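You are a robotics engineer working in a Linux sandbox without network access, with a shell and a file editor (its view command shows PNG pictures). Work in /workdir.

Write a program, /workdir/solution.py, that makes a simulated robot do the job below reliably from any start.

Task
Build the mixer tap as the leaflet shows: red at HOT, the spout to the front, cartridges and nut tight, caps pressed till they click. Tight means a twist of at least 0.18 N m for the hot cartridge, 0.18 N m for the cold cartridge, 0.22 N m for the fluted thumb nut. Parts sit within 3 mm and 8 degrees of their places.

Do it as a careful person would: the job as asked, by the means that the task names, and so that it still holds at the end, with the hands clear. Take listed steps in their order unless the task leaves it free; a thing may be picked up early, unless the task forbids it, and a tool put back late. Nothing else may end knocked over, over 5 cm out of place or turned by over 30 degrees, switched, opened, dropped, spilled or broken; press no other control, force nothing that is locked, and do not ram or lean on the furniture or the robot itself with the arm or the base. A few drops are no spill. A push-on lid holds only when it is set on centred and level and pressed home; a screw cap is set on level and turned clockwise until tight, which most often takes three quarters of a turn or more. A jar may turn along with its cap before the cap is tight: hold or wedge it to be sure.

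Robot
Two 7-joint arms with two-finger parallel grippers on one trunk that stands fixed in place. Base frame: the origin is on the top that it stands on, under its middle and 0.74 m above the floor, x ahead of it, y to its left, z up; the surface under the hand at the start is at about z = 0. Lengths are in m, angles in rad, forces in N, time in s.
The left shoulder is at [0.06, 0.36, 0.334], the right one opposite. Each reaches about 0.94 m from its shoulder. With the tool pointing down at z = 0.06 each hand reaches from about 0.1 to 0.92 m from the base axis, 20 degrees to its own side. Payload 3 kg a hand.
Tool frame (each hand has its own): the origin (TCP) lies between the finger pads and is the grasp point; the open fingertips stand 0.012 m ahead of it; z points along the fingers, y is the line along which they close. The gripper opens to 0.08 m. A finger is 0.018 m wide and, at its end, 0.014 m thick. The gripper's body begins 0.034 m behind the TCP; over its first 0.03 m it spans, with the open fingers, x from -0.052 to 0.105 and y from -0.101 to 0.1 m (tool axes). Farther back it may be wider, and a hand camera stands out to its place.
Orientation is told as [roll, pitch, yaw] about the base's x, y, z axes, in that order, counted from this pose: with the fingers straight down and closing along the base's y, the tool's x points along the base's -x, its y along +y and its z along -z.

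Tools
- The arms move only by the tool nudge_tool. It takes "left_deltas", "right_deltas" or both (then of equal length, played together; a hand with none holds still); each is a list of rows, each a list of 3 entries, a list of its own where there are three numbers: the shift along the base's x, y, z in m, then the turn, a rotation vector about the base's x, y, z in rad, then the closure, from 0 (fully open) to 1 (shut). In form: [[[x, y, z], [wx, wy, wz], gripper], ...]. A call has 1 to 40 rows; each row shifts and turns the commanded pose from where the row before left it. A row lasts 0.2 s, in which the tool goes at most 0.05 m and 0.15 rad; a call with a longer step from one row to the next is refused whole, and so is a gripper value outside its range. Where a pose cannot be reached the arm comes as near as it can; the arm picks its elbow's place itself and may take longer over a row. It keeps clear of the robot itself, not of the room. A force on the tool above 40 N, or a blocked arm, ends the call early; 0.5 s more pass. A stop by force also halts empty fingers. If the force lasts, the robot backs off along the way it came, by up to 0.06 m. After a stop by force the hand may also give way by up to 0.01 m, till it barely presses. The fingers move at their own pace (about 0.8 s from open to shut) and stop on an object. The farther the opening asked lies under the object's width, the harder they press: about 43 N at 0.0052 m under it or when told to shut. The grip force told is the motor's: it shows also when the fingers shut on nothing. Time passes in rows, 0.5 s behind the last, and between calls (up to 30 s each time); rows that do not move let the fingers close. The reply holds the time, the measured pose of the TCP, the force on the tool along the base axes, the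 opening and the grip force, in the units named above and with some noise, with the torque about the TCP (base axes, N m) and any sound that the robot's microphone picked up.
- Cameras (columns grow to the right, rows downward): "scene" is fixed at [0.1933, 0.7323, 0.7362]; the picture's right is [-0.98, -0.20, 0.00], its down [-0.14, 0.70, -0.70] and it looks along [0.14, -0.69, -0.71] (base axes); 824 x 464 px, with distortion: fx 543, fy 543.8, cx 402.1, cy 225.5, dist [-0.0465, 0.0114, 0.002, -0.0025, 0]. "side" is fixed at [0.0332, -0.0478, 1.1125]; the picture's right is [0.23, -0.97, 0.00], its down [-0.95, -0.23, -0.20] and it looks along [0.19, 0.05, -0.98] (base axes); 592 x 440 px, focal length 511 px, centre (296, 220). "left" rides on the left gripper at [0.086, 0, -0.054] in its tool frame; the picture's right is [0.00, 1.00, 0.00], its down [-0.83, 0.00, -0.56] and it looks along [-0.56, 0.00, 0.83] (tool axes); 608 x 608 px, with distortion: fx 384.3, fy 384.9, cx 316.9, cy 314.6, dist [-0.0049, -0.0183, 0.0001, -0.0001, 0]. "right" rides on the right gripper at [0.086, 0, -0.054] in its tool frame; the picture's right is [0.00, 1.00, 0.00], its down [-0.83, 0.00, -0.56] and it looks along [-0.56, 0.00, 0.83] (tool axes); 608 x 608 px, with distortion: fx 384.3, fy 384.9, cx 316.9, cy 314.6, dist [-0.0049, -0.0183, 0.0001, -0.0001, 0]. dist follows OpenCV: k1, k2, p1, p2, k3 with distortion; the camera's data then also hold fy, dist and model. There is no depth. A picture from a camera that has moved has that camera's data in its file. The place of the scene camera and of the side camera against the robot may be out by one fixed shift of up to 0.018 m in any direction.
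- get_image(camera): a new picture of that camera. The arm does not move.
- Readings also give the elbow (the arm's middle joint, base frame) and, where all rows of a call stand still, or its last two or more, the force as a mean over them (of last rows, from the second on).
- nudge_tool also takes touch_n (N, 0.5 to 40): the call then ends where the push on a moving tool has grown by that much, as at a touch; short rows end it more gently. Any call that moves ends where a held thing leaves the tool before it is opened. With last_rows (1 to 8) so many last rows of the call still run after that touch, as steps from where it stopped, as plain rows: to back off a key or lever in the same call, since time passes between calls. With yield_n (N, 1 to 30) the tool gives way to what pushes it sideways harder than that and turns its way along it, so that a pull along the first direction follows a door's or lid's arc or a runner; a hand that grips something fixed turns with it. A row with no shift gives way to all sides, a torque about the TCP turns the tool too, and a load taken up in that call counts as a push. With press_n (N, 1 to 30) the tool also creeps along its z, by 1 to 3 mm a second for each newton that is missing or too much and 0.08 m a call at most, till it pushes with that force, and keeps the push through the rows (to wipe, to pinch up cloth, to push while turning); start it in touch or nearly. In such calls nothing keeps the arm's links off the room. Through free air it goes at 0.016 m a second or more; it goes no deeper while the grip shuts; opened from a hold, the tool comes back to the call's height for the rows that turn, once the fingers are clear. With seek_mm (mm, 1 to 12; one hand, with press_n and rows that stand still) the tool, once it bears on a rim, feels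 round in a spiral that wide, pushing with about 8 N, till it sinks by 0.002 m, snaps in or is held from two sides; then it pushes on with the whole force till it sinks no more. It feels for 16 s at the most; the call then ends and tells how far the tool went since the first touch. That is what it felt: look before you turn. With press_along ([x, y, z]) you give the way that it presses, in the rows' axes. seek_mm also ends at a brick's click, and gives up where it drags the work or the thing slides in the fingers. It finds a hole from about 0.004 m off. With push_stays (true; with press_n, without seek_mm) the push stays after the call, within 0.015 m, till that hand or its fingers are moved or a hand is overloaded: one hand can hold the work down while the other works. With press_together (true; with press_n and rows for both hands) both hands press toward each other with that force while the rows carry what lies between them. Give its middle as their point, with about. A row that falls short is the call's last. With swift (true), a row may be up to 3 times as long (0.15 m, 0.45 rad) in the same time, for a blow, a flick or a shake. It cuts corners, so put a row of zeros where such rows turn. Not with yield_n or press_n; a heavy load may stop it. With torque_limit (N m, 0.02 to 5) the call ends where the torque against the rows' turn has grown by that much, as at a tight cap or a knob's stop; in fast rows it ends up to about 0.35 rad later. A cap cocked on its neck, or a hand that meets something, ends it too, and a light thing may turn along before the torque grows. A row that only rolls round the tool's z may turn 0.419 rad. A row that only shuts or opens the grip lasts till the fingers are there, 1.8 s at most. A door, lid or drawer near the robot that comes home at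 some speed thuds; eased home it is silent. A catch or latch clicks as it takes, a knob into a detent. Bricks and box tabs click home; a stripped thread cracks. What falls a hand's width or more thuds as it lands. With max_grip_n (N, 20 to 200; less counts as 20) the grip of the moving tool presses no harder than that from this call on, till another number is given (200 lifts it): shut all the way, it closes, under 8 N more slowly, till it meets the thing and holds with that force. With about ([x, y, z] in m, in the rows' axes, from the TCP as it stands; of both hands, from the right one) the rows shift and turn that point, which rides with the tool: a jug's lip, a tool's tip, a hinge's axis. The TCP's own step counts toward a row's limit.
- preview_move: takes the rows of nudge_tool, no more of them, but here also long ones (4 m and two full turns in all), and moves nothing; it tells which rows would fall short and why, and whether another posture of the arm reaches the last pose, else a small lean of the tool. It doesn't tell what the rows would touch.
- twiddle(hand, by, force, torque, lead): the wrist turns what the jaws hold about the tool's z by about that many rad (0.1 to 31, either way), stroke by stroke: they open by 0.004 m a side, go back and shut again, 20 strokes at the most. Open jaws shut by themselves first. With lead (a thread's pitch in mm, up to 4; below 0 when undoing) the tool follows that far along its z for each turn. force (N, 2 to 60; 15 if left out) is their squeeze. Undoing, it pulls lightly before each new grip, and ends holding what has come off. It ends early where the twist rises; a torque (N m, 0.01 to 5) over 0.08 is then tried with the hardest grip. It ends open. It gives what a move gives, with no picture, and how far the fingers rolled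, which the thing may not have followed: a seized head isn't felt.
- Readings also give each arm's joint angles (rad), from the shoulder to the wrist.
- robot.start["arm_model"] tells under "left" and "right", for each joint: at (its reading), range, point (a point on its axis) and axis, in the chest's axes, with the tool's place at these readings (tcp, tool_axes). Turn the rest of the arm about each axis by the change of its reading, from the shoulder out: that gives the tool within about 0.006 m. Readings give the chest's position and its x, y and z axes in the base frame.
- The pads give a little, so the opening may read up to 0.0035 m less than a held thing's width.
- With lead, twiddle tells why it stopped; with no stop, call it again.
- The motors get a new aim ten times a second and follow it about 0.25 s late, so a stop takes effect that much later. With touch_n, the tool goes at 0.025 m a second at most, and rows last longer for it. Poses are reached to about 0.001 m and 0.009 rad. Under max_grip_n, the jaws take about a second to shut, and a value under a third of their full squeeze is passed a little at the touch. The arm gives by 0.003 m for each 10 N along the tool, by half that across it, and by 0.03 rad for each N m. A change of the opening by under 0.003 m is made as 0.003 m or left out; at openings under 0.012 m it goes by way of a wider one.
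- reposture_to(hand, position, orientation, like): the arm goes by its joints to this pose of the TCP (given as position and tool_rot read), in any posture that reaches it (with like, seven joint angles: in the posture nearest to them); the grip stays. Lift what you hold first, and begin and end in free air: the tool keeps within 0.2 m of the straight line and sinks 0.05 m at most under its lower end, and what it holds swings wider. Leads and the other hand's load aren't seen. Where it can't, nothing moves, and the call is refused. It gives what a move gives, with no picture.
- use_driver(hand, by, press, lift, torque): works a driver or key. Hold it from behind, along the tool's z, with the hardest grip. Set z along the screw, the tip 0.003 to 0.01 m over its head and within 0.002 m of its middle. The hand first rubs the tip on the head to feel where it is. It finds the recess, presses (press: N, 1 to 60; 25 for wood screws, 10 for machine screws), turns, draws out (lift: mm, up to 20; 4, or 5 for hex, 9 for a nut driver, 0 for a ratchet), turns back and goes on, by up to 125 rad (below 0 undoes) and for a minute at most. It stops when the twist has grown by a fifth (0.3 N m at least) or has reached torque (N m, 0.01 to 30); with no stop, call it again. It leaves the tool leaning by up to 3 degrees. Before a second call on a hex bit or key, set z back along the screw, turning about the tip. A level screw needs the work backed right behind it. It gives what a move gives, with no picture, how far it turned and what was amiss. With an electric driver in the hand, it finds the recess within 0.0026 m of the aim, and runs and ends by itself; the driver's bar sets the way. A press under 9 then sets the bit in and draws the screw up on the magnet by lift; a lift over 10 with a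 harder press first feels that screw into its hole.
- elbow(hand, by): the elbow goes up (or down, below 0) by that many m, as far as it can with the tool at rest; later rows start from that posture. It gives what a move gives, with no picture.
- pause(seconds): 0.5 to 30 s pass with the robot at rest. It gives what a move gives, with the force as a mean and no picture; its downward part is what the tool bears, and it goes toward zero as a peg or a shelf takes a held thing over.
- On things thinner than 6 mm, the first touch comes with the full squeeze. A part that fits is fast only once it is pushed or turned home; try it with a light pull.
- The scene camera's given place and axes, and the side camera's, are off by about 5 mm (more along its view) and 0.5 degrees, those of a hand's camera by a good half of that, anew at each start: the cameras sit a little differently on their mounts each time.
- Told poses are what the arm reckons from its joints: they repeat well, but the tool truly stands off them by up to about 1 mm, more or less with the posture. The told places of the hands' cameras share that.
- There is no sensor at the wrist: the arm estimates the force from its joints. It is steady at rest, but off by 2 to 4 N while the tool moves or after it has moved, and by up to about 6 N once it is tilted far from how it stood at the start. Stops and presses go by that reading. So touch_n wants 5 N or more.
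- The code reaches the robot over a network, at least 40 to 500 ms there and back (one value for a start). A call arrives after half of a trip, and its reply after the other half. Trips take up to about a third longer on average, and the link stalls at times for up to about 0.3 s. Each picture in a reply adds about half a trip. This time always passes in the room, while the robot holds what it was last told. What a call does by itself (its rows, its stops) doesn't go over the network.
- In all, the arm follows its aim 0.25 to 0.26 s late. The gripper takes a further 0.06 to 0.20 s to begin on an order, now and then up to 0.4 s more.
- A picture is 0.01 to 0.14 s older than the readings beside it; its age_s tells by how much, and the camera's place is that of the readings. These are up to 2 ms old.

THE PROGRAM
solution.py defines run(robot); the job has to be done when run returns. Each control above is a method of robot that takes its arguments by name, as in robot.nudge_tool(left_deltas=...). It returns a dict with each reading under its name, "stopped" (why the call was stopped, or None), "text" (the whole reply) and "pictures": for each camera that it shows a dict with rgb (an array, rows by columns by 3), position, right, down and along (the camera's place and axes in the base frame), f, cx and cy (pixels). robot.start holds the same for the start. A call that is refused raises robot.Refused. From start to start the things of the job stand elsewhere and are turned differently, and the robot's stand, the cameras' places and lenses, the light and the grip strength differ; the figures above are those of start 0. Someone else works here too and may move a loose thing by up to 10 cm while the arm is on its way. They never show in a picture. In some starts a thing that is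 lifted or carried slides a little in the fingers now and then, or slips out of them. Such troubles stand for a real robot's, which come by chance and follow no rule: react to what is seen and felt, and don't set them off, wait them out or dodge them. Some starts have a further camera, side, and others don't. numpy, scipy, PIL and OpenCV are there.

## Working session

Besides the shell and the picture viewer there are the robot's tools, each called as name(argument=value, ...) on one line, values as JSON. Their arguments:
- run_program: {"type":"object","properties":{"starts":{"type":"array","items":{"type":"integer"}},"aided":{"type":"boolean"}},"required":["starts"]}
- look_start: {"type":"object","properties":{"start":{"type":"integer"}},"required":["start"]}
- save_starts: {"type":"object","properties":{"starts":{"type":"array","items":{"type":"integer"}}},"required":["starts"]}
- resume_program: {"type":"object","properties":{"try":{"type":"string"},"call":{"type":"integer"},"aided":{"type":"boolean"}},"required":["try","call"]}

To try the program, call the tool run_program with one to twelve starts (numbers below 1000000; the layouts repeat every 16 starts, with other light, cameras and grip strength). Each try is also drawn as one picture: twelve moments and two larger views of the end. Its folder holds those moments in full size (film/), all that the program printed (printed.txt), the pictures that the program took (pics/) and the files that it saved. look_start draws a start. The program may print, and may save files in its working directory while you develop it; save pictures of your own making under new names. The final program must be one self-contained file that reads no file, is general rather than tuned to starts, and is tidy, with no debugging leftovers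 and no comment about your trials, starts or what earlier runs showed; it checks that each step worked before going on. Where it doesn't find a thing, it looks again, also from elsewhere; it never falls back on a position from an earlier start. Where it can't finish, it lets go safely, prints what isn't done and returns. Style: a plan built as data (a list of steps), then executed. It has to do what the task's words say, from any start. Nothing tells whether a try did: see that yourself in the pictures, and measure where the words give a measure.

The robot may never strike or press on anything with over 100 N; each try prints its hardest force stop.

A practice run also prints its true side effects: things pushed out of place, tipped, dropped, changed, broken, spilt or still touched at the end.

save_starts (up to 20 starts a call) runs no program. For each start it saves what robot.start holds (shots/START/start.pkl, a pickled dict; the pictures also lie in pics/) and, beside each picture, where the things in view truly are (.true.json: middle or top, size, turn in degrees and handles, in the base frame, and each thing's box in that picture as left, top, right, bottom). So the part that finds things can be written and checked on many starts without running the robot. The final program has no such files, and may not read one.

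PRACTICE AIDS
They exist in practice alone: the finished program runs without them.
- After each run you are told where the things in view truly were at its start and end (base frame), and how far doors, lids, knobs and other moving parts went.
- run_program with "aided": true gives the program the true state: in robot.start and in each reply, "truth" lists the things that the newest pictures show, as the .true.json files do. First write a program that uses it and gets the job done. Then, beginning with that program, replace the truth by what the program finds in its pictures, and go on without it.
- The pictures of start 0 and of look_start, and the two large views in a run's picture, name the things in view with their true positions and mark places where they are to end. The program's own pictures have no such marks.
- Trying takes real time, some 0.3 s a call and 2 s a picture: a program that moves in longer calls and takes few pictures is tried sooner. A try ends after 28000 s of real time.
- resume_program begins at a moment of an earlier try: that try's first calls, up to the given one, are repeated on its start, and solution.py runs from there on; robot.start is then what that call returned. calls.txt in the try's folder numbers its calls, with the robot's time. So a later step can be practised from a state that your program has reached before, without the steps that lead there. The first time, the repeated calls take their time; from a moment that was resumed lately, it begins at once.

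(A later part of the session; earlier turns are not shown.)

```bash
cd /workdir && cat src/00_head.py src/10_geom.py src/20_view.py src/30_parts.py
```

```text
"""Builds the mixer tap on its board, part by part, in the leaflet's order."""
import re
from collections import Counter
from contextlib import suppress
from copy import copy
from dataclasses import dataclass, field, replace
from functools import cached_property, lru_cache
from itertools import chain, islice, product, takewhile
from typing import Callable

import cv2
import numpy as np
from numpy.linalg import norm
from scipy.ndimage import maximum_filter
from scipy.optimize import least_squares
from scipy.spatial.transform import Rotation

MM = 0.001
UP = np.array([0.0, 0.0, 1.0])
FINGERS_DOWN = np.diag([-1.0, 1.0, -1.0])

# The robot
JOINT_MARGINS = np.array([0.3, 0.3, 0.3, 0.15, 0.3, 0.2, 0.4])
LINK_RADIUS = 0.065
FULL_OPENING = 0.08
FINGERTIPS = 0.012  # how far they stand ahead of the grasp point
CAMERA_AT = np.array([0.086, 0.0, -0.054])
CAMERA_ALONG = np.array([-0.5625, 0.0, 0.8268])
TRAVEL_HEIGHT = 0.16
LOOK_HEIGHT = 0.055
CARRY_GAP = 0.012
NEAR_FALL, FAR_FALL = 0.06, 0.22  # how far from where it fell a part is looked for
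LEANS = (0, 0.2, 0.35, 0.5, 0.65, 0.8, 0.92)
STEEP_LEANS = (-0.55, -0.45, -0.35, -0.2, *LEANS, 1.05, 1.15)
STRAIGHT_DOWN = (0.5, 0.35, 0.65, 0.8, 0.2, 0.95)  # leans of the hand for looking, the best first
SLANTING = (0.05, 0.2, 0.35, 0.5)

# The board, in its own frame: x away from the robot, y toward HOT
LABEL_AT = (-39 * MM, 78 * MM, 14.1 * MM)
LABEL_HALF = (6.95 * MM, 21.93 * MM)
SEATS = {'hot': (0.0, 78 * MM), 'cold': (0.0, -78 * MM), 'middle': (0.0, 0.0)}
SEAT_PROFILES = {'hot': ((15, 45.4), (10.8, 50.4)), 'cold': ((15, 45.4), (10.8, 50.4)),
                 'middle': ((17, 40), (8.8, 82), (4, 93.6))}  # radius and top of each step, in mm
BOARD_STRIPS = ((-38, -123.5, -38, 123.5, 11, 14), (44, -123.5, 44, 123.5, 11, 14), (3, -89.5, 3, 89.5, 45, 14),
                (-38, -123.5, 44, -123.5, 11, 14), (-38, 123.5, 44, 123.5, 11, 14), (0, -84, 0, 84, 30, 24),
                (-18, 0, -18, 102, 12, 24), (18, 0, 18, 102, 12, 24))  # two ends, radius and top, in mm
BOARD_HALF = (55 * MM, 136 * MM)

# The table and other things on it
TABLE_HALF = (0.36, 0.66)
SPOKES_ACROSS = 62 * MM
RACK_TOP = 16 * MM
LEAFLET_SLOPE = np.radians(60)
LEAFLET_TOP = 0.275


class Trouble(Exception):
    """A step did not go as it should; it may be tried again."""
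    weight = 1  # how many of the step's tries it uses up


class OutOfReach(Trouble):
    """An arm cannot make a move as it was planned."""
    weight = 0.25


class Dropped(Trouble):
    """A part has left the hand."""


class Undone(Trouble):
    """The step before has to be done anew."""


# ---------------------------------------------------------------- geometry

def turn(axis, angle):
    """Rotation matrices about a unit axis, one for each angle."""
    k = np.cross(np.eye(3), axis)
    angle = np.asarray(angle, float)[..., None, None]
    return np.eye(3) + np.sin(angle) * k + (1 - np.cos(angle)) * (k @ k)


def apply(rotation, vector):
    return (rotation @ np.asarray(vector)[..., None])[..., 0]


def wrap(angle, period=2 * np.pi):
    return (angle + period / 2) % period - period / 2


def heading(angle):
    return np.stack([np.cos(angle), np.sin(angle)], -1)


def circle(count):
    """Points evenly round the level unit circle."""
    return np.c_[heading(np.arange(count) * 2 * np.pi / count), np.zeros(count)]


def unit(vectors):
    return vectors / (norm(vectors, axis=-1, keepdims=True) + 1e-9)


def dot(a, b):
    return np.sum(a * b, -1, keepdims=True)


def bearing(vector):
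    return float(np.arctan2(vector[1], vector[0]))


def point(xy, z):
    return np.array([xy[0], xy[1], z], float)


def grid(*axes):
    """All combinations of the axes' values, one to a row."""
    return np.stack(np.meshgrid(*axes, indexing='ij'), -1).reshape(-1, len(axes))


def span(reach, step):
    count = int(round(reach / step))
    return np.arange(-count, count + 1) * step


def attitude(yaw, lean=0.0):
    """The tool's axes. A lean tips the hand's body away from its camera, with the jaws level."""
    return turn(UP, yaw) @ turn([0, 1, 0], lean) @ FINGERS_DOWN


@dataclass(frozen=True)
class Pose:
    at: np.ndarray
    yaw: float
    lean: float = 0.0

    @property
    def axes(self):
        return attitude(self.yaw, self.lean)

    def moved(self, shift):
        return replace(self, at=self.at + shift)

    def level(self, z):
        return replace(self, at=point(self.at, z))


def difference(at, axes, goal):
    """The shift and the turn that lead from a place and axes to a pose."""
    return goal.at - at, Rotation.from_matrix(goal.axes @ axes.T).as_rotvec()


def angle_about(axis, u, v):
    return np.arctan2(np.cross(u, v) @ axis, np.sum(u * v, -1) - (u @ axis) * (v @ axis))


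def angles_for_dot(axis, u, v, wanted):
    """The two turns of u about the axis after which u.v has the wanted value."""
    middle = angle_about(axis, u, v)
    size = norm(np.cross(u, axis), axis=-1) * norm(np.cross(v, axis), axis=-1)
    cosine = (wanted - (u @ axis) * (v @ axis)) / (size + 1e-12)
    offset = np.arccos(np.where(abs(cosine) <= 1, cosine, np.nan))
    return middle - offset, middle + offset


class Chain:
    """Forward and inverse kinematics of one arm, in the base frame."""

    def __init__(self, model, chest, chest_axes):
        axes = np.array(chest_axes).T
        self.at = np.array(model['at'])
        self.low, self.high = np.array(model['range']).T
        self.points = np.array(model['point']) @ axes.T + chest
        self.axes = np.array(model['axis']) @ axes.T
        self.axes /= norm(self.axes, axis=1)[:, None]
        self.tcp = axes @ model['tcp'] + chest
        self.tool = Rotation.from_matrix(axes @ np.array(model['tool_axes']).T).as_matrix()
        self.shoulder = self.points[1]
        self.backward = np.ones(7)
        self.backward[4] = np.sign(self.axes[4] @ (self.points[3] - self.points[5]))
        self.backward[6] = np.sign(self.axes[6] @ (self.points[6] - self.tcp))

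    def forward(self, joints):
        """The tool's place and axes, and each joint's place and axis."""
        rotation = np.eye(3)
        place = self.points[0] + np.zeros(joints.shape[:-1] + (3,))
        places, axes = [], []
        for i, following in enumerate([*self.points[1:], self.tcp]):
            rotation = rotation @ turn(self.axes[i], joints[..., i] - self.at[i])
            places.append(place)
            axes.append(rotation @ self.axes[i])
            place = place + rotation @ (following - self.points[i])
        return place, rotation @ self.tool, np.stack(places, -2), np.stack(axes, -2)

    def inverse(self, pose, samples=160):
        """The postures that reach a pose, found by sweeping the last joint."""
        a, (_, shoulder, _, elbow, _, wrist, flange) = self.axes, self.points
        d7 = np.linspace(self.low[6], self.high[6], samples) - self.at[6]
        r7 = pose.axes @ self.tool.T
        r6 = r7 @ turn(a[6], -d7)
        back = shoulder - (pose.at + r7 @ (flange - self.tcp) + r6 @ (wrist - flange))
        upper, lower = shoulder - elbow, wrist - elbow
        found = []
        for d4 in angles_for_dot(a[3], lower, upper, (upper @ upper + lower @ lower - np.sum(back ** 2, -1)) / 2):
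            from_forearm = apply(turn(a[3], -d4), upper) - lower
            from_hand = apply(r6.swapaxes(1, 2), back)
            for d6 in angles_for_dot(a[5], from_hand, a[4], from_forearm @ a[4]):
                d5 = angle_about(a[4], apply(turn(a[5], d6), from_hand), from_forearm)
                r3 = r6 @ turn(a[5], -d6) @ turn(a[4], -d5) @ turn(a[3], -d4)
                for d2 in angles_for_dot(a[1], a[2], a[0], r3 @ a[2] @ a[0]):
                    d1 = angle_about(a[0], turn(a[1], d2) @ a[2], r3 @ a[2])
                    d3 = angle_about(a[2], a[3], turn(a[1], -d2) @ turn(a[0], -d1) @ r3 @ a[3])
                    found.append(np.stack([d1, d2, d3, d4, d5, d6, d7], -1))
        middle = (self.low + self.high) / 2
        joints = wrap(np.vstack(found) + self.at - middle) + middle
        return joints[np.all((joints > self.low) & (joints < self.high), 1)]

    def strain(self, joints):
        """How awkward postures are: twisted out of the arm's plane, or near the joints' ends."""
        margin = np.minimum(joints - self.low, self.high - joints)
        near_end = np.clip(1 - margin / JOINT_MARGINS, 0, None) ** 2
        twist = abs(joints[..., 2]) + 0.5 * abs(joints[..., 4])
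        return twist + 3 * near_end.sum(-1) + 3 * np.clip(0.6 - joints[..., 3], 0, None)

    def links(self, joints):
        """Centres of balls of LINK_RADIUS that enclose the arm from the shoulder to the hand."""
        _, _, p, a = self.forward(joints)
        p, a = np.moveaxis(p, -2, 0), np.moveaxis(a * self.backward[:, None], -2, 0)
        balls = [p[1] + side * a[1] for side in (-0.06, 0, 0.06)]
        balls += [p[1] + share * (p[2] - p[1]) for share in (0.3, 0.6, 0.85)]
        balls += [p[3] + side * a[3] for side in (-0.055, 0, 0.055)]
        balls += [p[5] + back * a[4] for back in (0.3, 0.22)]
        balls += [p[5] + back * a[4] + side * a[5] for back in (0.11, 0) for side in (-0.05, 0.05)]
        balls += [p[6] + along * a[6] for along in (0.085, 0.15)]
        return np.stack(balls, -2)


# ---------------------------------------------------------------- pictures

class View:
    """One picture of a hand's camera, with the camera's true place on its mount."""

    def __init__(self, picture, mount, opening, arm=None, pose=None):
        self.rgb = picture['rgb']
        self.opening, self.arm, self.pose = opening, arm, pose
        self.focal = float(picture['f']), float(picture.get('fy', picture['f']))
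        self.centre = float(picture['cx']), float(picture['cy'])
        self.lens = [float(k) for k in picture.get('dist', [0] * 5)]
        told = np.array([picture['right'], picture['down'], picture['along']]).T
        self.told_axes = Rotation.from_matrix(told).as_matrix()
        self.told_origin = np.array(picture['position'])
        self.tints = {}
        self.remount(mount)

    def remount(self, mount):
        self.origin = self.told_origin + self.told_axes @ mount[:3]
        self.axes = self.told_axes @ Rotation.from_rotvec(mount[3:]).as_matrix()

    def from_tool(self, points):
        """Points given in the tool's frame, in the base frame."""
        camera = np.array([[0, 1, 0], np.cross(CAMERA_ALONG, [0, 1, 0]), CAMERA_ALONG])
        return self.told_origin + (points - CAMERA_AT) @ (self.told_axes @ camera).T

    @cached_property
    def tones(self):
        """The colours, balanced on the white of the fingers and scaled so that a middling one is 1."""
        tones = cv2.GaussianBlur(np.sqrt(self.rgb.astype(np.float32) / 255), (0, 0), 0.6)
        aside = self.opening / 2 + np.array([17, 19, 21]) * MM
        white = np.median(sample(tones, self.project(self.from_tool(
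            grid([8 * MM], np.r_[aside, -aside], np.array([-24, -22, -20]) * MM)))), 0)
        balance = np.clip(white / max(white[1], 1e-3), 0.88, 1.08)
        return tones / (balance * np.median(tones[::4, ::4, 1])).astype(np.float32)

    def tinted(self, tint):
        if tint not in self.tints:
            self.tints[tint] = self.measure(tint)
        return self.tints[tint]

    def measure(self, tint):
        return np.ascontiguousarray(tint(self.tones))

    @cached_property
    def slopes(self):
        return [cv2.Sobel(self.tones, cv2.CV_32F, *order, ksize=3) / 8 for order in ((1, 0), (0, 1))]

    @cached_property
    def unhidden(self):
        """1 where the picture shows the room, 0 on the fingers and along the edge."""
        mask = np.zeros(self.rgb.shape[:2], np.uint8)
        mask[3:-3, 3:-3] = 1
        for box in finger_boxes(self.opening):
            outline = self.project(self.from_tool(grid(*np.reshape(box, (3, 2)))))
            cv2.fillConvexPoly(mask, cv2.convexHull(outline.astype(np.int32)), 0)
        return mask.astype(np.float32)

    def veiled(self, posts, share):
        """The same view, in which what stands in these solids counts only by that share."""
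        view, veil = copy(self), np.ones_like(self.unhidden)
        for *ends, radius, top in posts:
            corners = [point(xy, z) + (radius + MM) * circle(12) for xy in np.reshape(ends, (2, 2)) for z in (0, top)]
            cv2.fillConvexPoly(veil, cv2.convexHull(self.project(np.vstack(corners)).astype(np.int32)), share)
        view.unhidden = self.unhidden * veil
        return view

    def project(self, points):
        local = (points - self.origin.astype(points.dtype)) @ self.axes.astype(points.dtype)
        depth = np.maximum(local[..., 2], 1e-3)
        x, y = np.clip(local[..., 0] / depth, -1.3, 1.3), np.clip(local[..., 1] / depth, -1.3, 1.3)
        k1, k2, p1, p2, k3 = self.lens
        r2 = x * x + y * y
        scale = 1 + r2 * (k1 + r2 * (k2 + r2 * k3))
        u = x * scale + 2 * p1 * x * y + p2 * (r2 + 2 * x * x)
        v = y * scale + 2 * p2 * x * y + p1 * (r2 + 2 * y * y)
        return np.stack([u * self.focal[0] + self.centre[0], v * self.focal[1] + self.centre[1]], -1)

    def sees(self, points):
        return sample(self.unhidden, self.project(points)) > 0.99


class Change(View):
    """A view in which only that stands out which an earlier view from the same place did not show."""

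    def __init__(self, view, earlier):
        vars(self).update(vars(view), tints={}, earlier=earlier)

    def measure(self, tint):
        rays = grid([-0.4, 0.4], [-0.4, 0.4], [1]) @ self.axes.T
        corners = np.float32(self.origin - rays * self.origin[2] / rays[:, 2:])
        warp = cv2.getPerspectiveTransform(self.earlier.project(corners), self.project(corners))
        now, before = (values - np.median(values) for values in (tint(self.tones), tint(self.earlier.tones)))
        before = cv2.warpPerspective(before, warp, before.shape[::-1], borderValue=9)
        return np.clip(np.minimum(now, now - maximum_filter(before, 3)), 0, None)


def sample(image, pixels):
    """The image's values at these pixels, interpolated; 0 outside it."""
    flat = pixels.reshape(-1, 2).astype(np.float32)
    padded = np.resize(flat, (-(-len(flat) // 1024), 1024, 2))
    values = cv2.remap(image, padded, None, cv2.INTER_LINEAR)
    return values.reshape(-1, *image.shape[2:])[:len(flat)].reshape(pixels.shape[:-1] + image.shape[2:])


class Area:
    """A grid over a part of the table, on which pictures are laid out as seen from straight above."""

    def __init__(self, middle, reach, step):
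        self.step = step
        xs, ys = (m + span(r, step) for m, r in zip(middle, np.broadcast_to(reach, 2)))
        self.xy = grid(xs, ys).reshape(len(xs), len(ys), 2).astype(np.float32)

    def points(self, z):
        return np.dstack([self.xy, np.broadcast_to(np.float32(z), self.xy.shape[:2])])

    def lay_out(self, view, z):
        """The view's colours on the level plane at this height, and where it shows that plane."""
        pixels = view.project(self.points(z))
< truncated lines 358-461 >
...s[4:-4] / (weights.sum(1) + 1e-9)
    good = (fall.max(1) > 0.07) & (abs(offsets) < window - 0.3) & view.sees(board.place(points))
    good &= good.mean() > 0.6
    return points[good], (pixels + normals * offsets[:, None])[good], normals[good]


def fit_mount_and_board(views, board):
    """The camera's true place on its hand and the board's place, from the labels in several views."""
    usual = np.array([5 * MM] * 3 + [0.006] * 3)
    state = np.r_[np.zeros(6), board.xy, board.yaw]

    def misfit(trial):
        misses = [trial[:6] / usual]
        for view, points, pixels, normals in edges:
            view.remount(trial[:6])
            misses.append(np.sum((view.project(Board(trial[6:8], trial[8]).place(points)) - pixels) * normals, 1))
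        return np.concatenate(misses)

    for window in (14, 14, 10, 6, 4, 2.5, 2):
        for view in views:
            view.remount(state[:6])
        edges = [(view, *label_edges(view, Board(state[6:8], state[8]), side, window))
                 for view in views for side in (1, -1)]
        fit = least_squares(misfit, state, loss='soft_l1', f_scale=max(0.3, window / 8), x_scale=MM)
        state = fit.x
    fewest = min(sum(len(points) for _, points, _, _ in edges[side::2]) for side in (0, 1))
    if fewest < 60 or len(fit.fun) < 200 or np.median(abs(fit.fun)) > 0.5:
        raise Trouble('the labels on the board do not show clearly')
    for view in views:
        view.remount(state[:6])
    return state[:6], Board(state[6:8], state[8])


# ---------------------------------------------------------------- the parts

@dataclass(frozen=True, eq=False)
class Kind:
    """A kind of part. Lengths are in mm, heights count from its foot, and limbs run along its x."""
    name: str
    count: int
    radius: float
    height: float
    tint: Callable      # the colour in which it stands out
    drum: tuple         # radius, lower and upper end of its body in that colour
    face: float         # the height of its upper face
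    bands: tuple        # pairs of radii: one on the face, one off it
    rims: tuple         # radius and height of its sharp round edges, as seen from above
    under: tuple        # the same from below; none where both ends are alike
    tips: float         # the height to which the fingertips come down on it
    width: float        # what the jaws read on it
    racked: float = 0   # the height of its foot where it comes on a rack
    brass: tuple = ()   # further drums, of brass
    hole: float = 0     # the radius of the hole through a thin ring
    limbs: int = 0      # how many stand out round it, evenly spaced
    limb: tuple = ()    # distance, height and radius along one of them
    nozzle: tuple = ()  # the same for what hangs from its end
    flats: int = 0      # how many flats it has for the jaws
    squashed: float = 0  # what the jaws read on a soft ring with nothing inside it
    grip: float = 200   # the hardest that it may be gripped, in N
    steady: float = 0.5  # the tilt from which it settles upright when it is let go

    @property
    def middle(self):
        return UP * (self.drum[1] + self.drum[2]) / 2 * MM

    def limb_points(self, aside, lift):
        """Points along every limb, moved by these shares of its radius, and the way that each limb runs."""
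        path = np.array(self.limb, float)
        along = np.linspace(path[0, 0], path[-1, 0], 24 // self.limbs)
        height, radius = (np.interp(along, path[:, 0], path[:, i]) for i in (1, 2))
        points = np.c_[along, aside * radius, height + lift * radius] * MM
        ways = np.gradient(points, axis=0)
        turns = turn(UP, np.arange(self.limbs) * 2 * np.pi / self.limbs)
        return [np.vstack(v @ turns.swapaxes(1, 2)) for v in (points, ways / norm(ways, axis=1)[:, None])]

    def footprint(self, yaw):
        """Points round the ground that it covers."""
        points = [np.zeros(3), self.radius * MM * circle(10)]
        if self.limbs:
            points.append(self.limb_points(0, 0)[0][2::3] * [1.2, 1.2, 0])
        return np.vstack(points) @ turn(UP, yaw).T

    def balls(self):
        """The middles and radii of balls that make up its limbs."""
        found = MM * np.reshape([[x, 0, z, radius] for x, z, radius in self.nozzle], (-1, 4))
        if self.limbs:
            core, side = (self.limb_points(aside, 0)[0][1::2] for aside in (0, 1))
            found = np.vstack([found, np.c_[core, norm(side - core, axis=1)]])
        return found[:, :3], found[:, 3]

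    @lru_cache(None)
    def hull(self, share=1.0):
        """Points all round its outside, or round this share of its thickness."""
        rims = [MM * (share * radius * circle(12) + end * UP)
                for radius, *ends in (self.drum, *self.brass) for end in ends]
        limbs = [at + share * radius * np.r_[np.eye(3), -np.eye(3)] for at, radius in zip(*self.balls())]
        return np.vstack(rims + limbs)


def cartridge(name, tint):
    return Kind(name, count=1, radius=14.5, height=56.5, tint=tint, drum=(12, 21, 30.2), face=30,
                bands=((8.5, 18),), rims=((4, 55.4), (12, 30.2)), under=((7, 0),), tips=14, width=24,
                racked=6, brass=((13, 10, 21), (7, 0, 10), (4, 30, 56)), flats=6, steady=0.16)


def cap(name, tint):
    return Kind(name, count=1, radius=11, height=12, tint=tint, drum=(11, 0, 10), face=10,
                bands=((8, 14.5), (1, 14.5)), rims=((11, 10),), under=((11, 0), (4.2, 0)), tips=0, width=20.7)


KINDS = {kind.name: kind for kind in (
    Kind('spout', count=1, radius=18, height=32, tint=pale, drum=(18, 0, 31), face=31.5,
         bands=((13, 6), (15.5, 21)), rims=((9.4, 30.6), (18, 30.6), (10.6, 32)), under=((18, 0), (9.4, 0)),
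         tips=22, width=35.2, limbs=1, limb=((22, 14.5, 7.5), (45, 17, 7.5), (72, 36, 7.5), (95, 38, 7.5)),
         nozzle=((108, 10, 9.5), (107, 30, 8))),
    Kind('handle', count=2, radius=15, height=14, tint=pale, drum=(13.6, 0, 13), face=13,
         bands=((10.5, 5.5),), rims=((8, 13), (13.6, 12), (12, 14)), under=(),
         tips=0, width=27.6, limbs=4, limb=((16.5, 7, 3.7), (20.5, 7, 3.7), (23.5, 7, 5), (26, 7, 5))),
    cartridge('hot cartridge', red),
    cartridge('cold cartridge', blue),
    Kind('flange', count=2, radius=26, height=10, tint=pale, drum=(25.5, 0, 9.5), face=9.5,
         bands=((18, 13), (22, 27.5)), rims=((15.6, 9.7), (24.6, 9.2)), under=((15.6, 0), (26, 0)),
         tips=0, width=50.3),
    Kind('slip ring', count=2, radius=17, height=5, tint=pale, drum=(17, 0, 5), face=5,
         bands=((12.5, 6), (14.5, 20)), rims=((9.4, 4.4), (17, 4.8)), under=(),
         tips=0, width=32.5, racked=24, hole=9.4),
    Kind('seal', count=2, radius=15.2, height=5.5, tint=dark, drum=(14.8, 2, 3.5), face=4,
         bands=((13.3, 5.5), (13.3, 18.5)), rims=((15.2, 2.5), (11.6, 3.6)), under=(),
         tips=0.5, width=28.6, racked=24, hole=11.6, squashed=13.5, grip=20),
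    Kind('bell', count=2, radius=20.5, height=43, tint=pale, drum=(20, 0, 41), face=42,
         bands=((7.5, 2), (14.5, 22)), rims=((4.8, 43), (19.2, 40), (16, 43)), under=((20.5, 0), (18, 0)),
         tips=29, width=39.5),
    Kind('bush', count=2, radius=7.5, height=12.5, tint=pale, drum=(7.5, 0, 12.5), face=12,
         bands=((6, 2), (6, 10.5)), rims=((4.4, 12), (7.5, 12)), under=(),
         tips=0, width=14.1),
    cap('red cap', red),
    cap('blue cap', blue),
    Kind('nut', count=1, radius=17, height=20.5, tint=pale, drum=(16.5, 0, 16), face=15,
         bands=((11, 20), (2, 20)), rims=((16.5, 13.5), (12.8, 17.5)), under=((17, 0), (4.5, 0)),
         tips=5, width=33))}


@dataclass(eq=False)
class Part:
    kind: Kind
    foot: np.ndarray
    yaw: float = 0.0
    score: float = 0.0

    def posts(self):
        kind, z = self.kind, self.foot[2]
        if kind.flats:
            return [post(self.foot, kind.radius * MM, z + kind.face * MM),
                    post(self.foot, 4.5 * MM, z + kind.height * MM)]
        posts = [post(self.foot, kind.radius * MM, z + kind.height * MM)]
        for i in range(kind.limbs):
            way = MM * heading(self.yaw + i * 2 * np.pi / kind.limbs)
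            for (start, _, _), (end, height, radius) in zip(kind.limb, kind.limb[1:]):
                end += 15 * (end > 90)
                posts.append(post(self.foot[:2] + start * way, radius * MM, z + (height + radius) * MM,
                                  self.foot[:2] + end * way))
        return posts


@dataclass(eq=False)
class Rack:
    xy: np.ndarray
    yaw: float

    def posts(self):
        along, across = heading(self.yaw), heading(self.yaw + np.pi / 2)
        strips = [self.xy + aside * across for aside in (-0.016, 0, 0.016)]
        posts = [post(middle - 0.068 * along, 0.009, RACK_TOP, middle + 0.068 * along) for middle in strips]
        return posts + [post(self.xy + end * along, 0.0125, 0.024) for end in (-0.054, 0.054)]

    def holds(self, xy):
        return min(norm(self.xy + place * heading(self.yaw) - xy[:2]) for place in (-0.054, 0, 0.054)) < 0.012


# ---------------------------------------------------------------- finding things

def steepness(view, points):
    """The weight of a view at these points: the more, the more steeply it looks down on them."""
    rays = points - view.origin.astype(points.dtype)
    return (rays[..., 2] ** 2 / np.sum(rays ** 2, -1)) ** 3


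def contrast(kind, on, off):
    """How well points on a part stand out from points off it, from -1 to 1."""
    return np.clip((on - off) / (0.3 if kind.tint is red else 0.15), -1, 1)


def face_map(views, area, kind, foot):
    """For each place in the area, how much it looks like this kind's face."""
    z, (rows, columns) = foot + kind.face * MM, area.xy.shape[:2]
    margin = int(np.max(kind.bands) * MM / area.step) + 1
    ways = heading(np.arange(16) * np.pi / 8 + 0.1) * MM / area.step
    total = weight = np.zeros((rows, columns), np.float32)
    for view in views:
        tones, seen = area.lay_out(view, z)
        values = np.pad(kind.tint(tones), margin)

        def ring(radius):
            return [values[i:i + rows, j:j + columns] for i, j in np.rint(margin + ways * radius).astype(int)]

        score = np.min([sum(contrast(kind, *pair) for pair in zip(ring(on), ring(off))) for on, off in kind.bands], 0)
        share = cv2.erode(seen.astype(np.uint8), np.ones((2 * margin - 3,) * 2)) * steepness(view, area.points(z))
        total, weight = total + share * score / len(ways), weight + share
    return total / (weight + 0.01)


def limb_fit(views, kind, foot):
    """The turn at which limbs show best round a face, and how well they show."""
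    yaws = np.arange(0, 2 * np.pi / kind.limbs, 0.02)
    turns = turn(UP, yaws).swapaxes(1, 2)
    middle, left, right = (kind.limb_points(aside, lift)[0] @ turns + foot
                           for aside, lift in ((0, 0.5), (2, 0), (-2, 0)))
    total, weight = 0, 0
    for view in views:
        on, *off = (kind.tint(sample(view.tones, view.project(points))) for points in (middle, left, right))
        share = (view.sees(left) & view.sees(right)) * steepness(view, middle)
        total, weight = total + np.sum(share * contrast(kind, on, np.maximum(*off)), 1), weight + share.sum(1)
    scores = total / (weight + 0.5)
    near_best = np.clip(scores - 0.8 * scores.max(), 0, None)
    return np.angle(near_best @ np.exp(1j * kind.limbs * yaws)) / kind.limbs, scores.max()


def spindle_shows(views, kind, foot):
    """How well a brass spindle shows over the middle of a coloured face."""
    tip = foot + UP * (kind.height - 2) * MM
    collar = foot + (8.5 * circle(8) + kind.face * UP) * MM
    scores = [np.median(contrast(kind, *(kind.tint(sample(view.tones, view.project(p))) for p in (collar, tip))))
              + np.clip(brown(sample(view.tones, view.project(tip))) / 0.1, -1, 0)
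              for view in views if view.sees(tip)]
    return np.median(scores) if scores else 0.0


def candidates(views, area, kind, foot, allowed=True):
    """Places in the area that look like an upright part of this kind with its foot at that height."""
    scores = face_map(views, area, kind, foot)
    parts = []
    for score, xy in area.peaks(scores * allowed, 0.02, 40):
        if score > 0.55:
            part = Part(kind, point(xy, foot), score=score)
            if kind.limbs:
                part.yaw, shown = limb_fit(views, kind, part.foot)
                part.score = min(score, shown + 0.3)
            if kind.flats:
                part.score = min(score, spindle_shows(views, kind, part.foot) + 0.3)
            parts.append(part)
    return sorted(parts, key=lambda part: -part.score)


def blend(views, area, z, tint):
    """One tint on a level plane, from all views together."""
    total, weight = np.zeros(area.xy.shape[:2], np.float32), 1e-9
    for view in views:
        tones, seen = area.lay_out(view, z)
        share = seen * steepness(view, area.points(z))
        total, weight = total + share * tint(tones), weight + share
    return total / weight


def find_racks(views, area, allowed):
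    """The wooden racks, as oblongs of brown."""
    wood = np.where(allowed, np.clip(blend(views, area, RACK_TOP, brown) / 0.1, 0, 1), 0).astype(np.float32)
    offsets = span(0.09, area.step)
    yaws = np.arange(0, np.pi, np.pi / 60)
    scores = []
    for yaw in yaws:
        along, across = abs(grid(offsets, offsets) @ heading(np.array([yaw, yaw + np.pi / 2])).T).T
        inside, near = (along < 0.075) & (across < 0.024), (along < 0.085) & (across < 0.034)
        edge = inside & ((along > 0.07) | (across > 0.015))
        kernel = edge / edge.sum() - (near & ~inside) / (near & ~inside).sum()
        scores.append(cv2.filter2D(wood, -1, kernel.reshape(len(offsets), -1)))
    best = np.argmax(scores, 0).astype(np.float32)
    return [Rack(xy, yaws[int(round(float(area.value_at(best, xy))))])
            for score, xy in area.peaks(np.max(scores, 0), 0.09, 2) if score > 0.55]


def find_leaflet(views, board):
    """The two ends of the foot of the leaflet, which stands behind the board; None where it doesn't show."""
    area = Area(board.xy + [0.25, 0], (0.17, 0.55), 2 * MM)
    paleness = blend(views, area, 0.0, lambda tones: tones[..., 0] + pale(tones))
    paper = (paleness > np.median(paleness[:40]) + 0.6).astype(np.uint8)
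    paper = cv2.morphologyEx(paper, cv2.MORPH_CLOSE, np.ones((5, 5)))
    count, labels, stats, _ = cv2.connectedComponentsWithStats(paper)
    if count < 2 or stats[1:, cv2.CC_STAT_AREA].max() < 3000:
        return None
    paper = labels == 1 + stats[1:, cv2.CC_STAT_AREA].argmax()
    columns = np.flatnonzero(paper.any(0))
    x, y = area.xy[paper.argmax(0)[columns], columns].T
    half = len(x) // 3
    slope = np.median((x[half:] - x[:-half]) / (y[half:] - y[:-half]))
    offset = np.median(x - slope * y)
    on_foot = y[x - slope * y - offset < 0.008]
    return np.array([[offset + slope * end, end] for end in (on_foot.min(), on_foot.max())], float)
```

```bash
cd /workdir && cat src/70_job.py
```

```text
# ---------------------------------------------------------------- the job

class Job:
    """The two arms, the room, and the things that the steps are made of."""

    def __init__(self, robot):
        self.link = Link(robot)
        left, right = (robot.start[f'{side}_position'][1] for side in ('left', 'right'))
        self.room = Room((min(right - 0.12, -0.5), max(left + 0.12, 0.5)), np.array([[0.5, -1.0], [0.5, 1.0]]))
        self.arms = [Arm(self.link, self.room, side) for side in ('left', 'right')][::1 if left + right > 0 else -1]
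        self.arms[0].other, self.arms[1].other = self.arms[::-1]
        self.room.shoulders = [arm.chain.shoulder for arm in self.arms]
        self.refused = []
        self.first_views = []
        self.last_fall = None

    def use(self, arm):
        """Makes this the working arm, with the other out of its way."""
        self.arms = [arm, arm.other]
        arm.other.rest()
        return arm

    # -- finding

    def find_board(self):
        between = np.mean([self.link.robot.start[f'{arm.side}_position'][1] for arm in self.arms])
        for aside, yaw in grid([0, 0.2, -0.2], [0, 0.8]):
            target = np.array([0.34, between + aside, 0])
            for arm in self.arms:
                for view in arm.look_at(target, 0.44, yaw):
                    board = spot_board(view, target)
                    if board:
                        return board
        raise Trouble('the board does not show')

    def calibrate(self, arm):
        """Learns how an arm's camera sits, and where that arm finds the board."""
        board, views = self.room.board, []
        for along, distance, yaw, leans in (
                (0, 0.32, 0, (0.6, 0.45, 0.75, 0.3)), (0.05, 0.24, -1.4, (0, 0.15, 0.3)),
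                (-0.06, 0.24, -0.5, (0.6, 0.45, 0.75, 0.3)), (0.06, 0.24, 0.5, (0, 0.15, 0.3, 0.5)),
                (-0.05, 0.24, 1.5, (0.2, 0, 0.4)), (0, 0.24, 2.7, (0, 0.2))):
            tag(self, 'cal')
            views += arm.look_at(board.place([LABEL_AT[0], along, LABEL_AT[2]]), distance, yaw, leans)
        arm.mount, arm.board = fit_mount_and_board(views, board)
        self.room.board = arm.board
        note(self, 'mount', arm.side, arm.mount, (arm.board.xy, arm.board.yaw))

    def look_over(self, targets, distance, yaw=0.0, leans=STRAIGHT_DOWN):
        """Views of points on the table, each from the nearer arm if it can."""
        views, waiting = [], dict(enumerate(targets))
        for arm, nearer_only in zip(self.arms + self.arms[:1], (True, False, False)):
            if arm.board is None:
                self.calibrate(self.use(arm))
            tag(self, 'tile')
            for key, at in list(waiting.items()):
                if not nearer_only or norm(at - arm.chain.shoulder) <= norm(at - arm.other.chain.shoulder):
                    for view in self.use(arm).look_at(at, distance, yaw, leans):
                        views.append(view)
                        del waiting[key]
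        return views

    def look_round(self, target, distance, first):
        """Views of a point from three sides, the first at one of these leans; from farther off where it must be."""
        views = []
        for yaw, leans in ((0, first), (1.8, SLANTING), (-1.8, SLANTING)):
            views += self.look_over([target], distance, yaw, leans) or self.look_over([target], 0.39, yaw, leans)
        return views

    def loose(self):
        """How many parts of each kind are still to be fitted."""
        fitted = [part.kind for part in self.room.fitted.values()]
        return {kind: kind.count - fitted.count(kind) for kind in KINDS.values() if fitted.count(kind) < kind.count}

    def missing(self):
        return [kind for kind, count in self.loose().items() if len(self.room.of_kind(kind)) < count]

    def survey(self, shift=0.0, yaw=0.0):
        middle = self.room.board.xy[1]
        targets = [np.array([x, middle + y + shift, 0]) for y in (-0.39, -0.13, 0.13, 0.39) for x in (0.2, 0.5)]
        views = self.look_over(targets, 0.38, yaw)
        leaflet = None if self.room.racks else find_leaflet(views, self.room.board)
        if leaflet is not None:
            self.room.leaflet = leaflet
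        self.room.take_stock(views, Area([0.33, middle], TABLE_HALF, 1.5 * MM), self.loose())
        return views

    def sift(self, views, near, reach, changes=()):
        """Looks in some views for the missing parts, however they may lie, and measures its finds from close by."""
        room = self.room
        for kind in self.missing():
            ground = Ground(room, near, reach)
            guesses = [guess for guess in locate(room.discounted(views, kind, 0.5), kind, ground)
                       if all(norm((guess.middle - known.foot)[:2]) > 7 * MM for known in room.parts)]
            for guess in (guess for guess in guesses[:3] if guess.score > 0.7 * guesses[0].score > 0):
                close = self.look_round(guess.middle, 0.22, SLANTING)
                if len(close) > 1:
                    part = inspect(room.discounted(close, kind, 0.9), guess, ground)
                    part.score = pose_score(room.discounted(close, kind, 0.5), kind, ground, 0.6, True)(
                        part.middle[None], part.axes[None])[0] + newness(changes, part)
                    note(self, 'new', kind.name, part.score, newness(changes, part), part.middle)
                    note(self, 'sift', kind.name, guess.score, part.score, part.middle, np.degrees(part.tilt), part.foot, part.axes)
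                    if part.score > (0.72 if kind.height > 30 else 0.8):
                        room.parts.append(part.settled())
                        break
                    part.score -= 0.07 * np.log(np.max(reach) / NEAR_FALL)  # a wide search turns up more likenesses
                    room.doubtful.append(part)

    def search_round(self, near, upright):
        """Looks for what is missing round a place, where it may be taken to stand upright or not."""
        target = point(near, 0)
        if upright:
            views = self.look_over([target], 0.36, 0.6) + self.look_over([target], 0.3, -0.6)
            self.room.take_stock(views, Area(near[:2], 0.24, 1.5 * MM), self.loose())
        if self.missing():
            views = self.look_round(target, 0.34, STRAIGHT_DOWN)
            for reach in (FAR_FALL, NEAR_FALL):
                self.sift(views, near, reach)

    def look_again(self):
        """Views of what has changed between the known things since the first survey."""
        changes = []
        for earlier in self.first_views:
            with suppress(OutOfReach):
                arm = self.use(earlier.arm)
                arm.travel(earlier.pose)
                arm.set_opening(FULL_OPENING)
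                changes.append(Change(arm.look(), earlier))
        return replace(self.room, mirages=[]).discounted(changes, None, 0)

    def search(self):
        """Looks for what is missing over the whole table: among what has changed, and then from new sides."""
        if self.missing():
            middle, changes = [0.33, self.room.board.xy[1]], self.look_again()
            for part in self.room.doubtful:
                part.score += newness(changes, part)
            self.sift(changes, middle, TABLE_HALF, changes)
            for shift, yaw in takewhile(lambda _: self.missing(), ((0.06, 0.6), (-0.06, -0.6))):
                self.sift(self.survey(shift, yaw), middle, TABLE_HALF, changes)

    def find(self, kind):
        """The loose parts of a kind. Where one is missing it is looked for, and at worst the best guess is taken."""
        room = self.room
        if kind in self.missing():
            self.search()
        if kind in self.missing():
            guesses = [part for part in room.doubtful if part.kind is kind and part.score > 0.38]
            room.parts += sorted(guesses, key=lambda part: part.score)[-1:]
            room.mirages = [part for part in room.mirages if guesses and isinstance(part, Fallen)]
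        room.doubtful.clear()
        if not room.of_kind(kind):
            raise Trouble(f'no {kind.name} is to be seen')
        return room.of_kind(kind)

    # -- taking

    def come_down(self, way):
        """Goes to an approach's gate, and makes sure that the arm reaches its pose from there."""
        arm = self.use(way.arm)
        self.refused.append(way)
        arm.travel(way.gate)
        if not arm.can_glide(way.pose.level(min(way.gate.at[2], way.pose.at[2] + LOOK_HEIGHT)), way.pose):
            raise OutOfReach(f'the {arm.side} arm cannot reach down there')
        self.refused.pop()
        arm.way = way

    def lose(self, part, why):
        """Forgets where a part was taken to be, so that it is looked for again."""
        self.room.parts.remove(part)
        if isinstance(part, Fallen):
            self.room.fell_near = part.middle
        else:
            self.room.lost_near = part.foot
        raise Trouble(why)

    def look_closely(self, arm, part, hold):
        """Measures an upright part from just over it, and returns the pose at which to take it."""
        tag(self, 'pre ' + part.kind.name)
        view = arm.look()
        seen = refine(view, refine(view, part, 0.008), 1.5 * MM, 0, 0.15)
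        note(self, 'pre', part.kind.name, part.foot, part.yaw, seen.foot, seen.yaw, seen.score, face_shows(view, seen))
        if face_shows(view, seen) < (0.13 if part.kind.tint is dark and not part.foot[2] else 0.3):
            self.room.mirages.append(part)
            self.lose(part, f'the {part.kind.name} is not where it was')
        part.foot, part.yaw = seen.foot, seen.yaw
        pose = hold.pose(part.foot, part.yaw)
        if self.room.gap(hand_at(pose, arm.opening), passed_round(part)) < 0:
            raise Trouble(f'the {part.kind.name} lies otherwise than it seemed')
        return pose

    def take(self, part, way, hold):
        """Closes the jaws on a part as planned."""
        arm, kind, upright = way.arm, part.kind, isinstance(part, Part)
        self.use(arm).set_opening(way.opening)
        self.come_down(way)
        arm.feel(way.pose.moved(LOOK_HEIGHT * UP), 8, 0.02)
        pose = self.look_closely(arm, part, hold) if upright else way.pose
        self.refused.append(way)
        arm.glide(pose.moved(0.03 * UP + max(0, kind.height * MM - pose.at[2] + part.foot[2]) * UP * 0.5), 0.02)
        if not self.reach(arm, pose):
            self.lose(part, f'the hand met something on its way down to the {kind.name}')
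        arm.set_opening(0.0, kind.grip)
        if not hold.fits(arm.read('width')) or arm.read('grip_force') < 8:
            self.room.mirages += [] if upright or arm.read('width') > hold.narrowest() else [part]
            arm.set_opening(way.opening)
            self.lose(part, f'the jaws did not close on the {kind.name} as they should')
        self.refused.pop()
        self.room.parts.remove(part)
        self.room.mirages = [other for other in self.room.mirages if other.kind is not kind]
        foot = (part.foot - arm.read('position')) @ arm.measured_axes() * [1, 0, 1]
        arm.hold = replace(hold, foot=foot) if upright else hold
        return arm

    @staticmethod
    def reach(arm, pose):
        """Goes gently down to a pose. False where something stops the hand above it."""
        return any(arm.feel(pose, step=step) or arm.read('position')[2] < pose.at[2] + 2 * MM
                   for step in (4 * MM, 2 * MM))

    # -- setting down

    def deliver(self, arm, goal):
        """Sets the held part at its goal and lets go. Returns the part as it then stands."""
        hold, name, home = arm.hold, arm.hold.kind.name, goal.foot(arm, goal.home)
        if hold.kind.squashed and arm.read('width') < (hold.kind.width - 2) * MM:  # it drops home as it springs round
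            goal = replace(goal, home=goal.entry + MM, caught=goal.entry + 4 * MM)
        way = delivery(arm, hold, goal, self.refused)
        if way is None:
            raise Trouble(f'the {arm.side} hand cannot bring the {name} to its place')
        low = hold.foot_at(way.pose.at, way.pose.axes)[2]
        over = way.pose.moved((goal.entry + 6 * MM - low) * UP)
        tag(self, 'carry ' + name)
        if not arm.carry(over, way.pose):
            note(self, 'high', name)
            arm.leave()
            self.come_down(way)
            arm.glide(over, 0.02)
        arm.way = way
        tag(self, 'insert ' + name)
        self.insert(arm, way.pose, goal)
        height = arm.foot_height()
        note(self, 'in', name, height, low)
        if height > goal.caught and goal.entry > goal.home and arm.feel(arm.pose.moved(5 * MM * UP), 8, MM):
            raise Trouble(f'the {name} did not go onto its place')
        upright = Part(hold.kind, home, way.pose.yaw + hold.twist)
        part = hold.fallen.moved(arm.pose.at, arm.axes) if hold.fallen else upright
        arm.hold = None
        arm.set_opening(way.opening)
        arm.glide(arm.pose.level(max(way.pose.at[2] + 0.04, goal.entry + 0.03)), 0.02)
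        return part

    @staticmethod
    def insert(arm, pose, goal):
        """Lowers the held part to a pose, and feels for the way where it catches on a rim."""
        low = arm.hold.foot_at(pose.at, pose.axes)[2]
        arm.feel(pose.moved(-0.5 * MM * UP), step=2 * MM)
        if goal.push:
            arm.feel(pose.moved(-4.5 * MM * UP), goal.push, 1.5 * MM)
        elif arm.foot_height() > low + 2 * MM:
            arm.feel(pose.moved(-0.5 * MM * UP), 9, 1.5 * MM)
        if arm.foot_height() > min(goal.caught, low + 3 * MM) and goal.entry > goal.home:
            arm.nudge([arm.row()] * 3, press_n=10, seek_mm=4, press_along=[0, 0, -1])
            arm.take_measured_pose()
            if arm.foot_height() > low + MM:
                arm.feel(arm.pose.moved((low - arm.foot_height()) * UP), max(9, goal.push), 1.5 * MM)

    def put_aside(self, arm, spared=()):
        """Stands the held part on the bare table, off some spared ground, where it is easy to take again."""
        kind, loose, room = arm.hold.kind, arm.hold.loose, self.room
        home = max(0.0, MM - hand_at(arm.hold.pose(np.zeros(3), 0), arm.hold.openings()[1])[:, 2].min())
        area = Area([0.41, room.board.xy[1]], (0.21, 0.54), 0.03)
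        feet = area.points(0.0)[room.open_table(area)].astype(float)
        own, other = (norm(feet[:, :2] - one.chain.shoulder[:2], axis=1) for one in (arm, arm.other))
        feet = feet[(own > 0.3) & (own < 0.7) & (other > 0.25)]
        free = np.minimum(gap_to_posts(feet[:, None], [*room.posts(), *spared]),
                          room.gap_to_furniture(feet[:, None]) - 0.02)
        handy = np.minimum(free, 0.11) - 0.1 * norm(feet - arm.pose.level(0).at, axis=1)
        for suits, foot in product((righting_test(self.arms, arm.hold), None), feet[np.argsort(-handy)[:60]]):
            covered = {yaw: foot + kind.footprint(yaw) for yaw in np.arange(18) * np.pi / 9}
            yaws = [yaw for yaw, points in covered.items()
                    if min(room.gap(points), gap_to_posts(points, spared)) > 0.02]
            yaws = [yaw for yaw in yaws if not suits or suits(foot, yaw)]
            goal = Goal(lambda _: foot[:2], home, home + 6 * MM, home, yaws)
            if delivery(arm, arm.hold, goal, self.refused):
                part = self.deliver(arm, goal)
                arm.leave()
                if isinstance(part, Fallen) and kind.under and part.on_edge():  # no picture tells which face is its top
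                    room.parts.append(part.on_edge())
                else:
                    self.search_round(foot, upright=not loose)
                return
        raise Trouble('there is no free place on the table')

    def make_room(self, part):
        """Puts aside a neighbour that keeps the hands from a part."""
        def way_without(*others):
            room.parts = [one for one in everything if one not in others]
            way, _ = choose_grasp(self.arms, part, None, self.refused)
            room.parts = everything
            return way

        room, everything = self.room, self.room.parts
        near = [other for other in everything
                if other is not part and gap_to_posts(part.foot[None], other.posts()) < 0.16]
        freed = way_without(*near)
        if freed:
            near.sort(key=lambda other: gap_to_posts(hand_at(freed.pose, freed.opening), other.posts()))
            for other in chain(filter(way_without, near), near):
                way, hold = choose_grasp(self.arms, other, None, self.refused)
                if way:
                    return self.put_aside(self.take(other, way, hold), [post(part.foot, 0.14, 1.0)])
        why = f'no hand can get at the {part.kind.name}'
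        if not self.refused:
            room.mirages.append(part)
            self.lose(part, why)
        self.refused.clear()
        raise Trouble(why)

    def fetch(self, kind, goal):
        """The arm that holds a part of this kind so that it can bring it to the goal."""
        for _ in range(6):
            parts = sorted(self.find(kind), key=lambda part: norm(part.foot[:2] - goal.spot(self.arms[0])))
            fallen = [(None, part) for part in parts if isinstance(part, Fallen)]
            standing = [part for part in parts if isinstance(part, Part)]
            for wanted, part in chain(fallen, product((goal, None), standing)):
                way, hold = choose_grasp(self.arms, part, wanted, self.refused)
                if way:
                    note(self, 'plan', kind.name, way.arm.side, way.pose, way.opening, way.cost, wanted is None)
                    arm = self.take(part, way, hold)
                    if wanted:
                        return arm
                    self.put_aside(arm)
                    break
            else:
                self.make_room(parts[0])
        for part in self.room.of_kind(kind):
            if isinstance(part, Fallen):
                self.room.mirages.append(part)
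                self.lose(part, f'what looks like the {kind.name} does not come to stand')
        raise Trouble(f'no hand can bring the {kind.name} to its place')

    # -- working on the tap

    def topmost(self):
        return list(self.room.fitted.values())[-1]

    def unseat(self, why):
        """Counts the part that was fitted last as loose again, where it stands."""
        self.room.parts.append(self.room.fitted.popitem()[1])
        raise Undone(why)

    def stand_over(self, spot, yaws, opening, around, extra=lambda way: 0):
        """Brings a hand, fingers straight down, to over a spot (as its arm finds it) where it works on some parts."""
        ways = [approach(arm, Pose(spot(arm), yaw), [opening], around) for arm in self.arms for yaw in yaws]
        way = cheapest((way for way in ways if way and not like_any(way.arm, way.pose, self.refused)),
                       lambda way: extra(way) + 0.3 * (way.arm is not self.arms[0]))
        if way is None:
            self.refused.clear()
            raise Trouble('no hand reaches the place')
        self.use(way.arm).set_opening(opening)
        self.come_down(way)
        return way

    def pinch(self, spot, yaw, opening, around, grip=200):
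        """Shuts and opens the jaws at a spot, which centres what is between them. False where they don't come down."""
        way = self.stand_over(spot, [yaw, yaw + np.pi], opening, around)
        arm = way.arm
        arm.glide(way.pose.moved(0.03 * UP), 0.02)
        down = self.reach(arm, way.pose)
        if down:
            arm.set_opening(0.0, grip)
            note(self, 'pinch', arm.read('width'))
            arm.set_opening(float(arm.read('width')) + 0.015)
        arm.glide(way.pose.moved(0.045 * UP), 0.02)
        return down

    def touch_top(self, seat, highest, lowest, opening):
        """The height at which the fingertips meet something on a seat; None where they meet nothing."""
        way = self.stand_over(lambda arm: point(arm.board.seat(seat), lowest + FINGERTIPS),
                              self.room.board.yaw + np.arange(8) * np.pi / 4, opening, self.stack(seat))
        arm = way.arm
        arm.feel(way.pose.level(highest + FINGERTIPS), 8, 0.02)
        arm.feel(way.pose.moved(-2 * MM * UP), 9, 2 * MM)
        height = arm.read('position')[2] - FINGERTIPS
        arm.glide(arm.pose.moved(0.04 * UP), 0.02)
        return height if height > lowest else None

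    def fallen_home(self, kind, seat, goal):
        """A part that has slipped over a seat and is found to have fallen onto it as it should, or None."""
        room, xy = self.room, self.room.board.seat(seat)
        near, self.last_fall = self.last_fall, None
        there = [part for part in room.of_kind(kind) if isinstance(part, Fallen) and norm(part.foot[:2] - xy) < 5 * MM]
        if near is None or norm(near[:2] - xy) > 0.04 or not (there or kind in self.missing()):
            return None
        room.parts = [part for part in room.parts if part not in there]
        top = (kind.face if kind.flats else kind.height) * MM
        seated = Part(kind, goal.foot(self.arms[0], goal.home), goal.yaws[0])
        if goal.entry > goal.home + top + 0.04:  # too deep beside the post for the fingertips
            return seated if ring_sits(self.look_round(seated.foot, 0.22, SLANTING), seated.foot) else None
        through_it = [radius for radius, end in SEAT_PROFILES[seat] if end * MM > goal.home + top - 2 * MM]
        inside = max(through_it + [4]) + 2.5
        height = self.touch_top(seat, goal.entry + top + 0.013, goal.home + top - 3 * MM, 2 * inside * MM)
        note(self, 'felt', kind.name, height and height - top)
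        if height and height - top < (goal.caught + MM if goal.push else goal.home + 2.5 * MM):
            return seated
        self.arms[0].leave()
        room.parts += there or ([Part(kind, goal.foot(self.arms[0], height - top), goal.yaws[0])] if height else [])
        return None

    def stack(self, seat):
        return [part for (where, _), part in self.room.fitted.items() if where == seat]

    # -- after a trouble

    def recover(self):
        """Brings the working hand up empty, with what it held put aside, and looks for what was lost."""
        arm = self.arms[0]
        if arm.hold:
            self.put_aside(arm)
        if arm.read('grip_force') > 8 and arm.read('width') > 0.5 * MM:  # what has slid may still hang in the jaws
            arm.set_opening(min(FULL_OPENING, float(arm.read('width')) + 0.015))
        arm.leave()
        fell, lost = self.room.fell_near, self.room.lost_near
        self.room.fell_near = self.room.lost_near = None
        if fell is not None:
            self.last_fall = fell
            self.search_round(fell, upright=False)
        if lost is not None:
            self.search_round(lost, upright=True)

    def finish(self):
        """Lets go of what is still held, on whatever is under it, and takes the hands away."""
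        for arm in self.arms:
            with suppress(Trouble):
                if arm.hold:
                    arm.feel(arm.pose.moved(-arm.foot_height() * UP), step=5 * MM)
                    opening, arm.hold = arm.hold.openings()[1], None
                    arm.set_opening(opening)
            arm.hold = None
            with suppress(Trouble):
                arm.leave()
                arm.rest()
```

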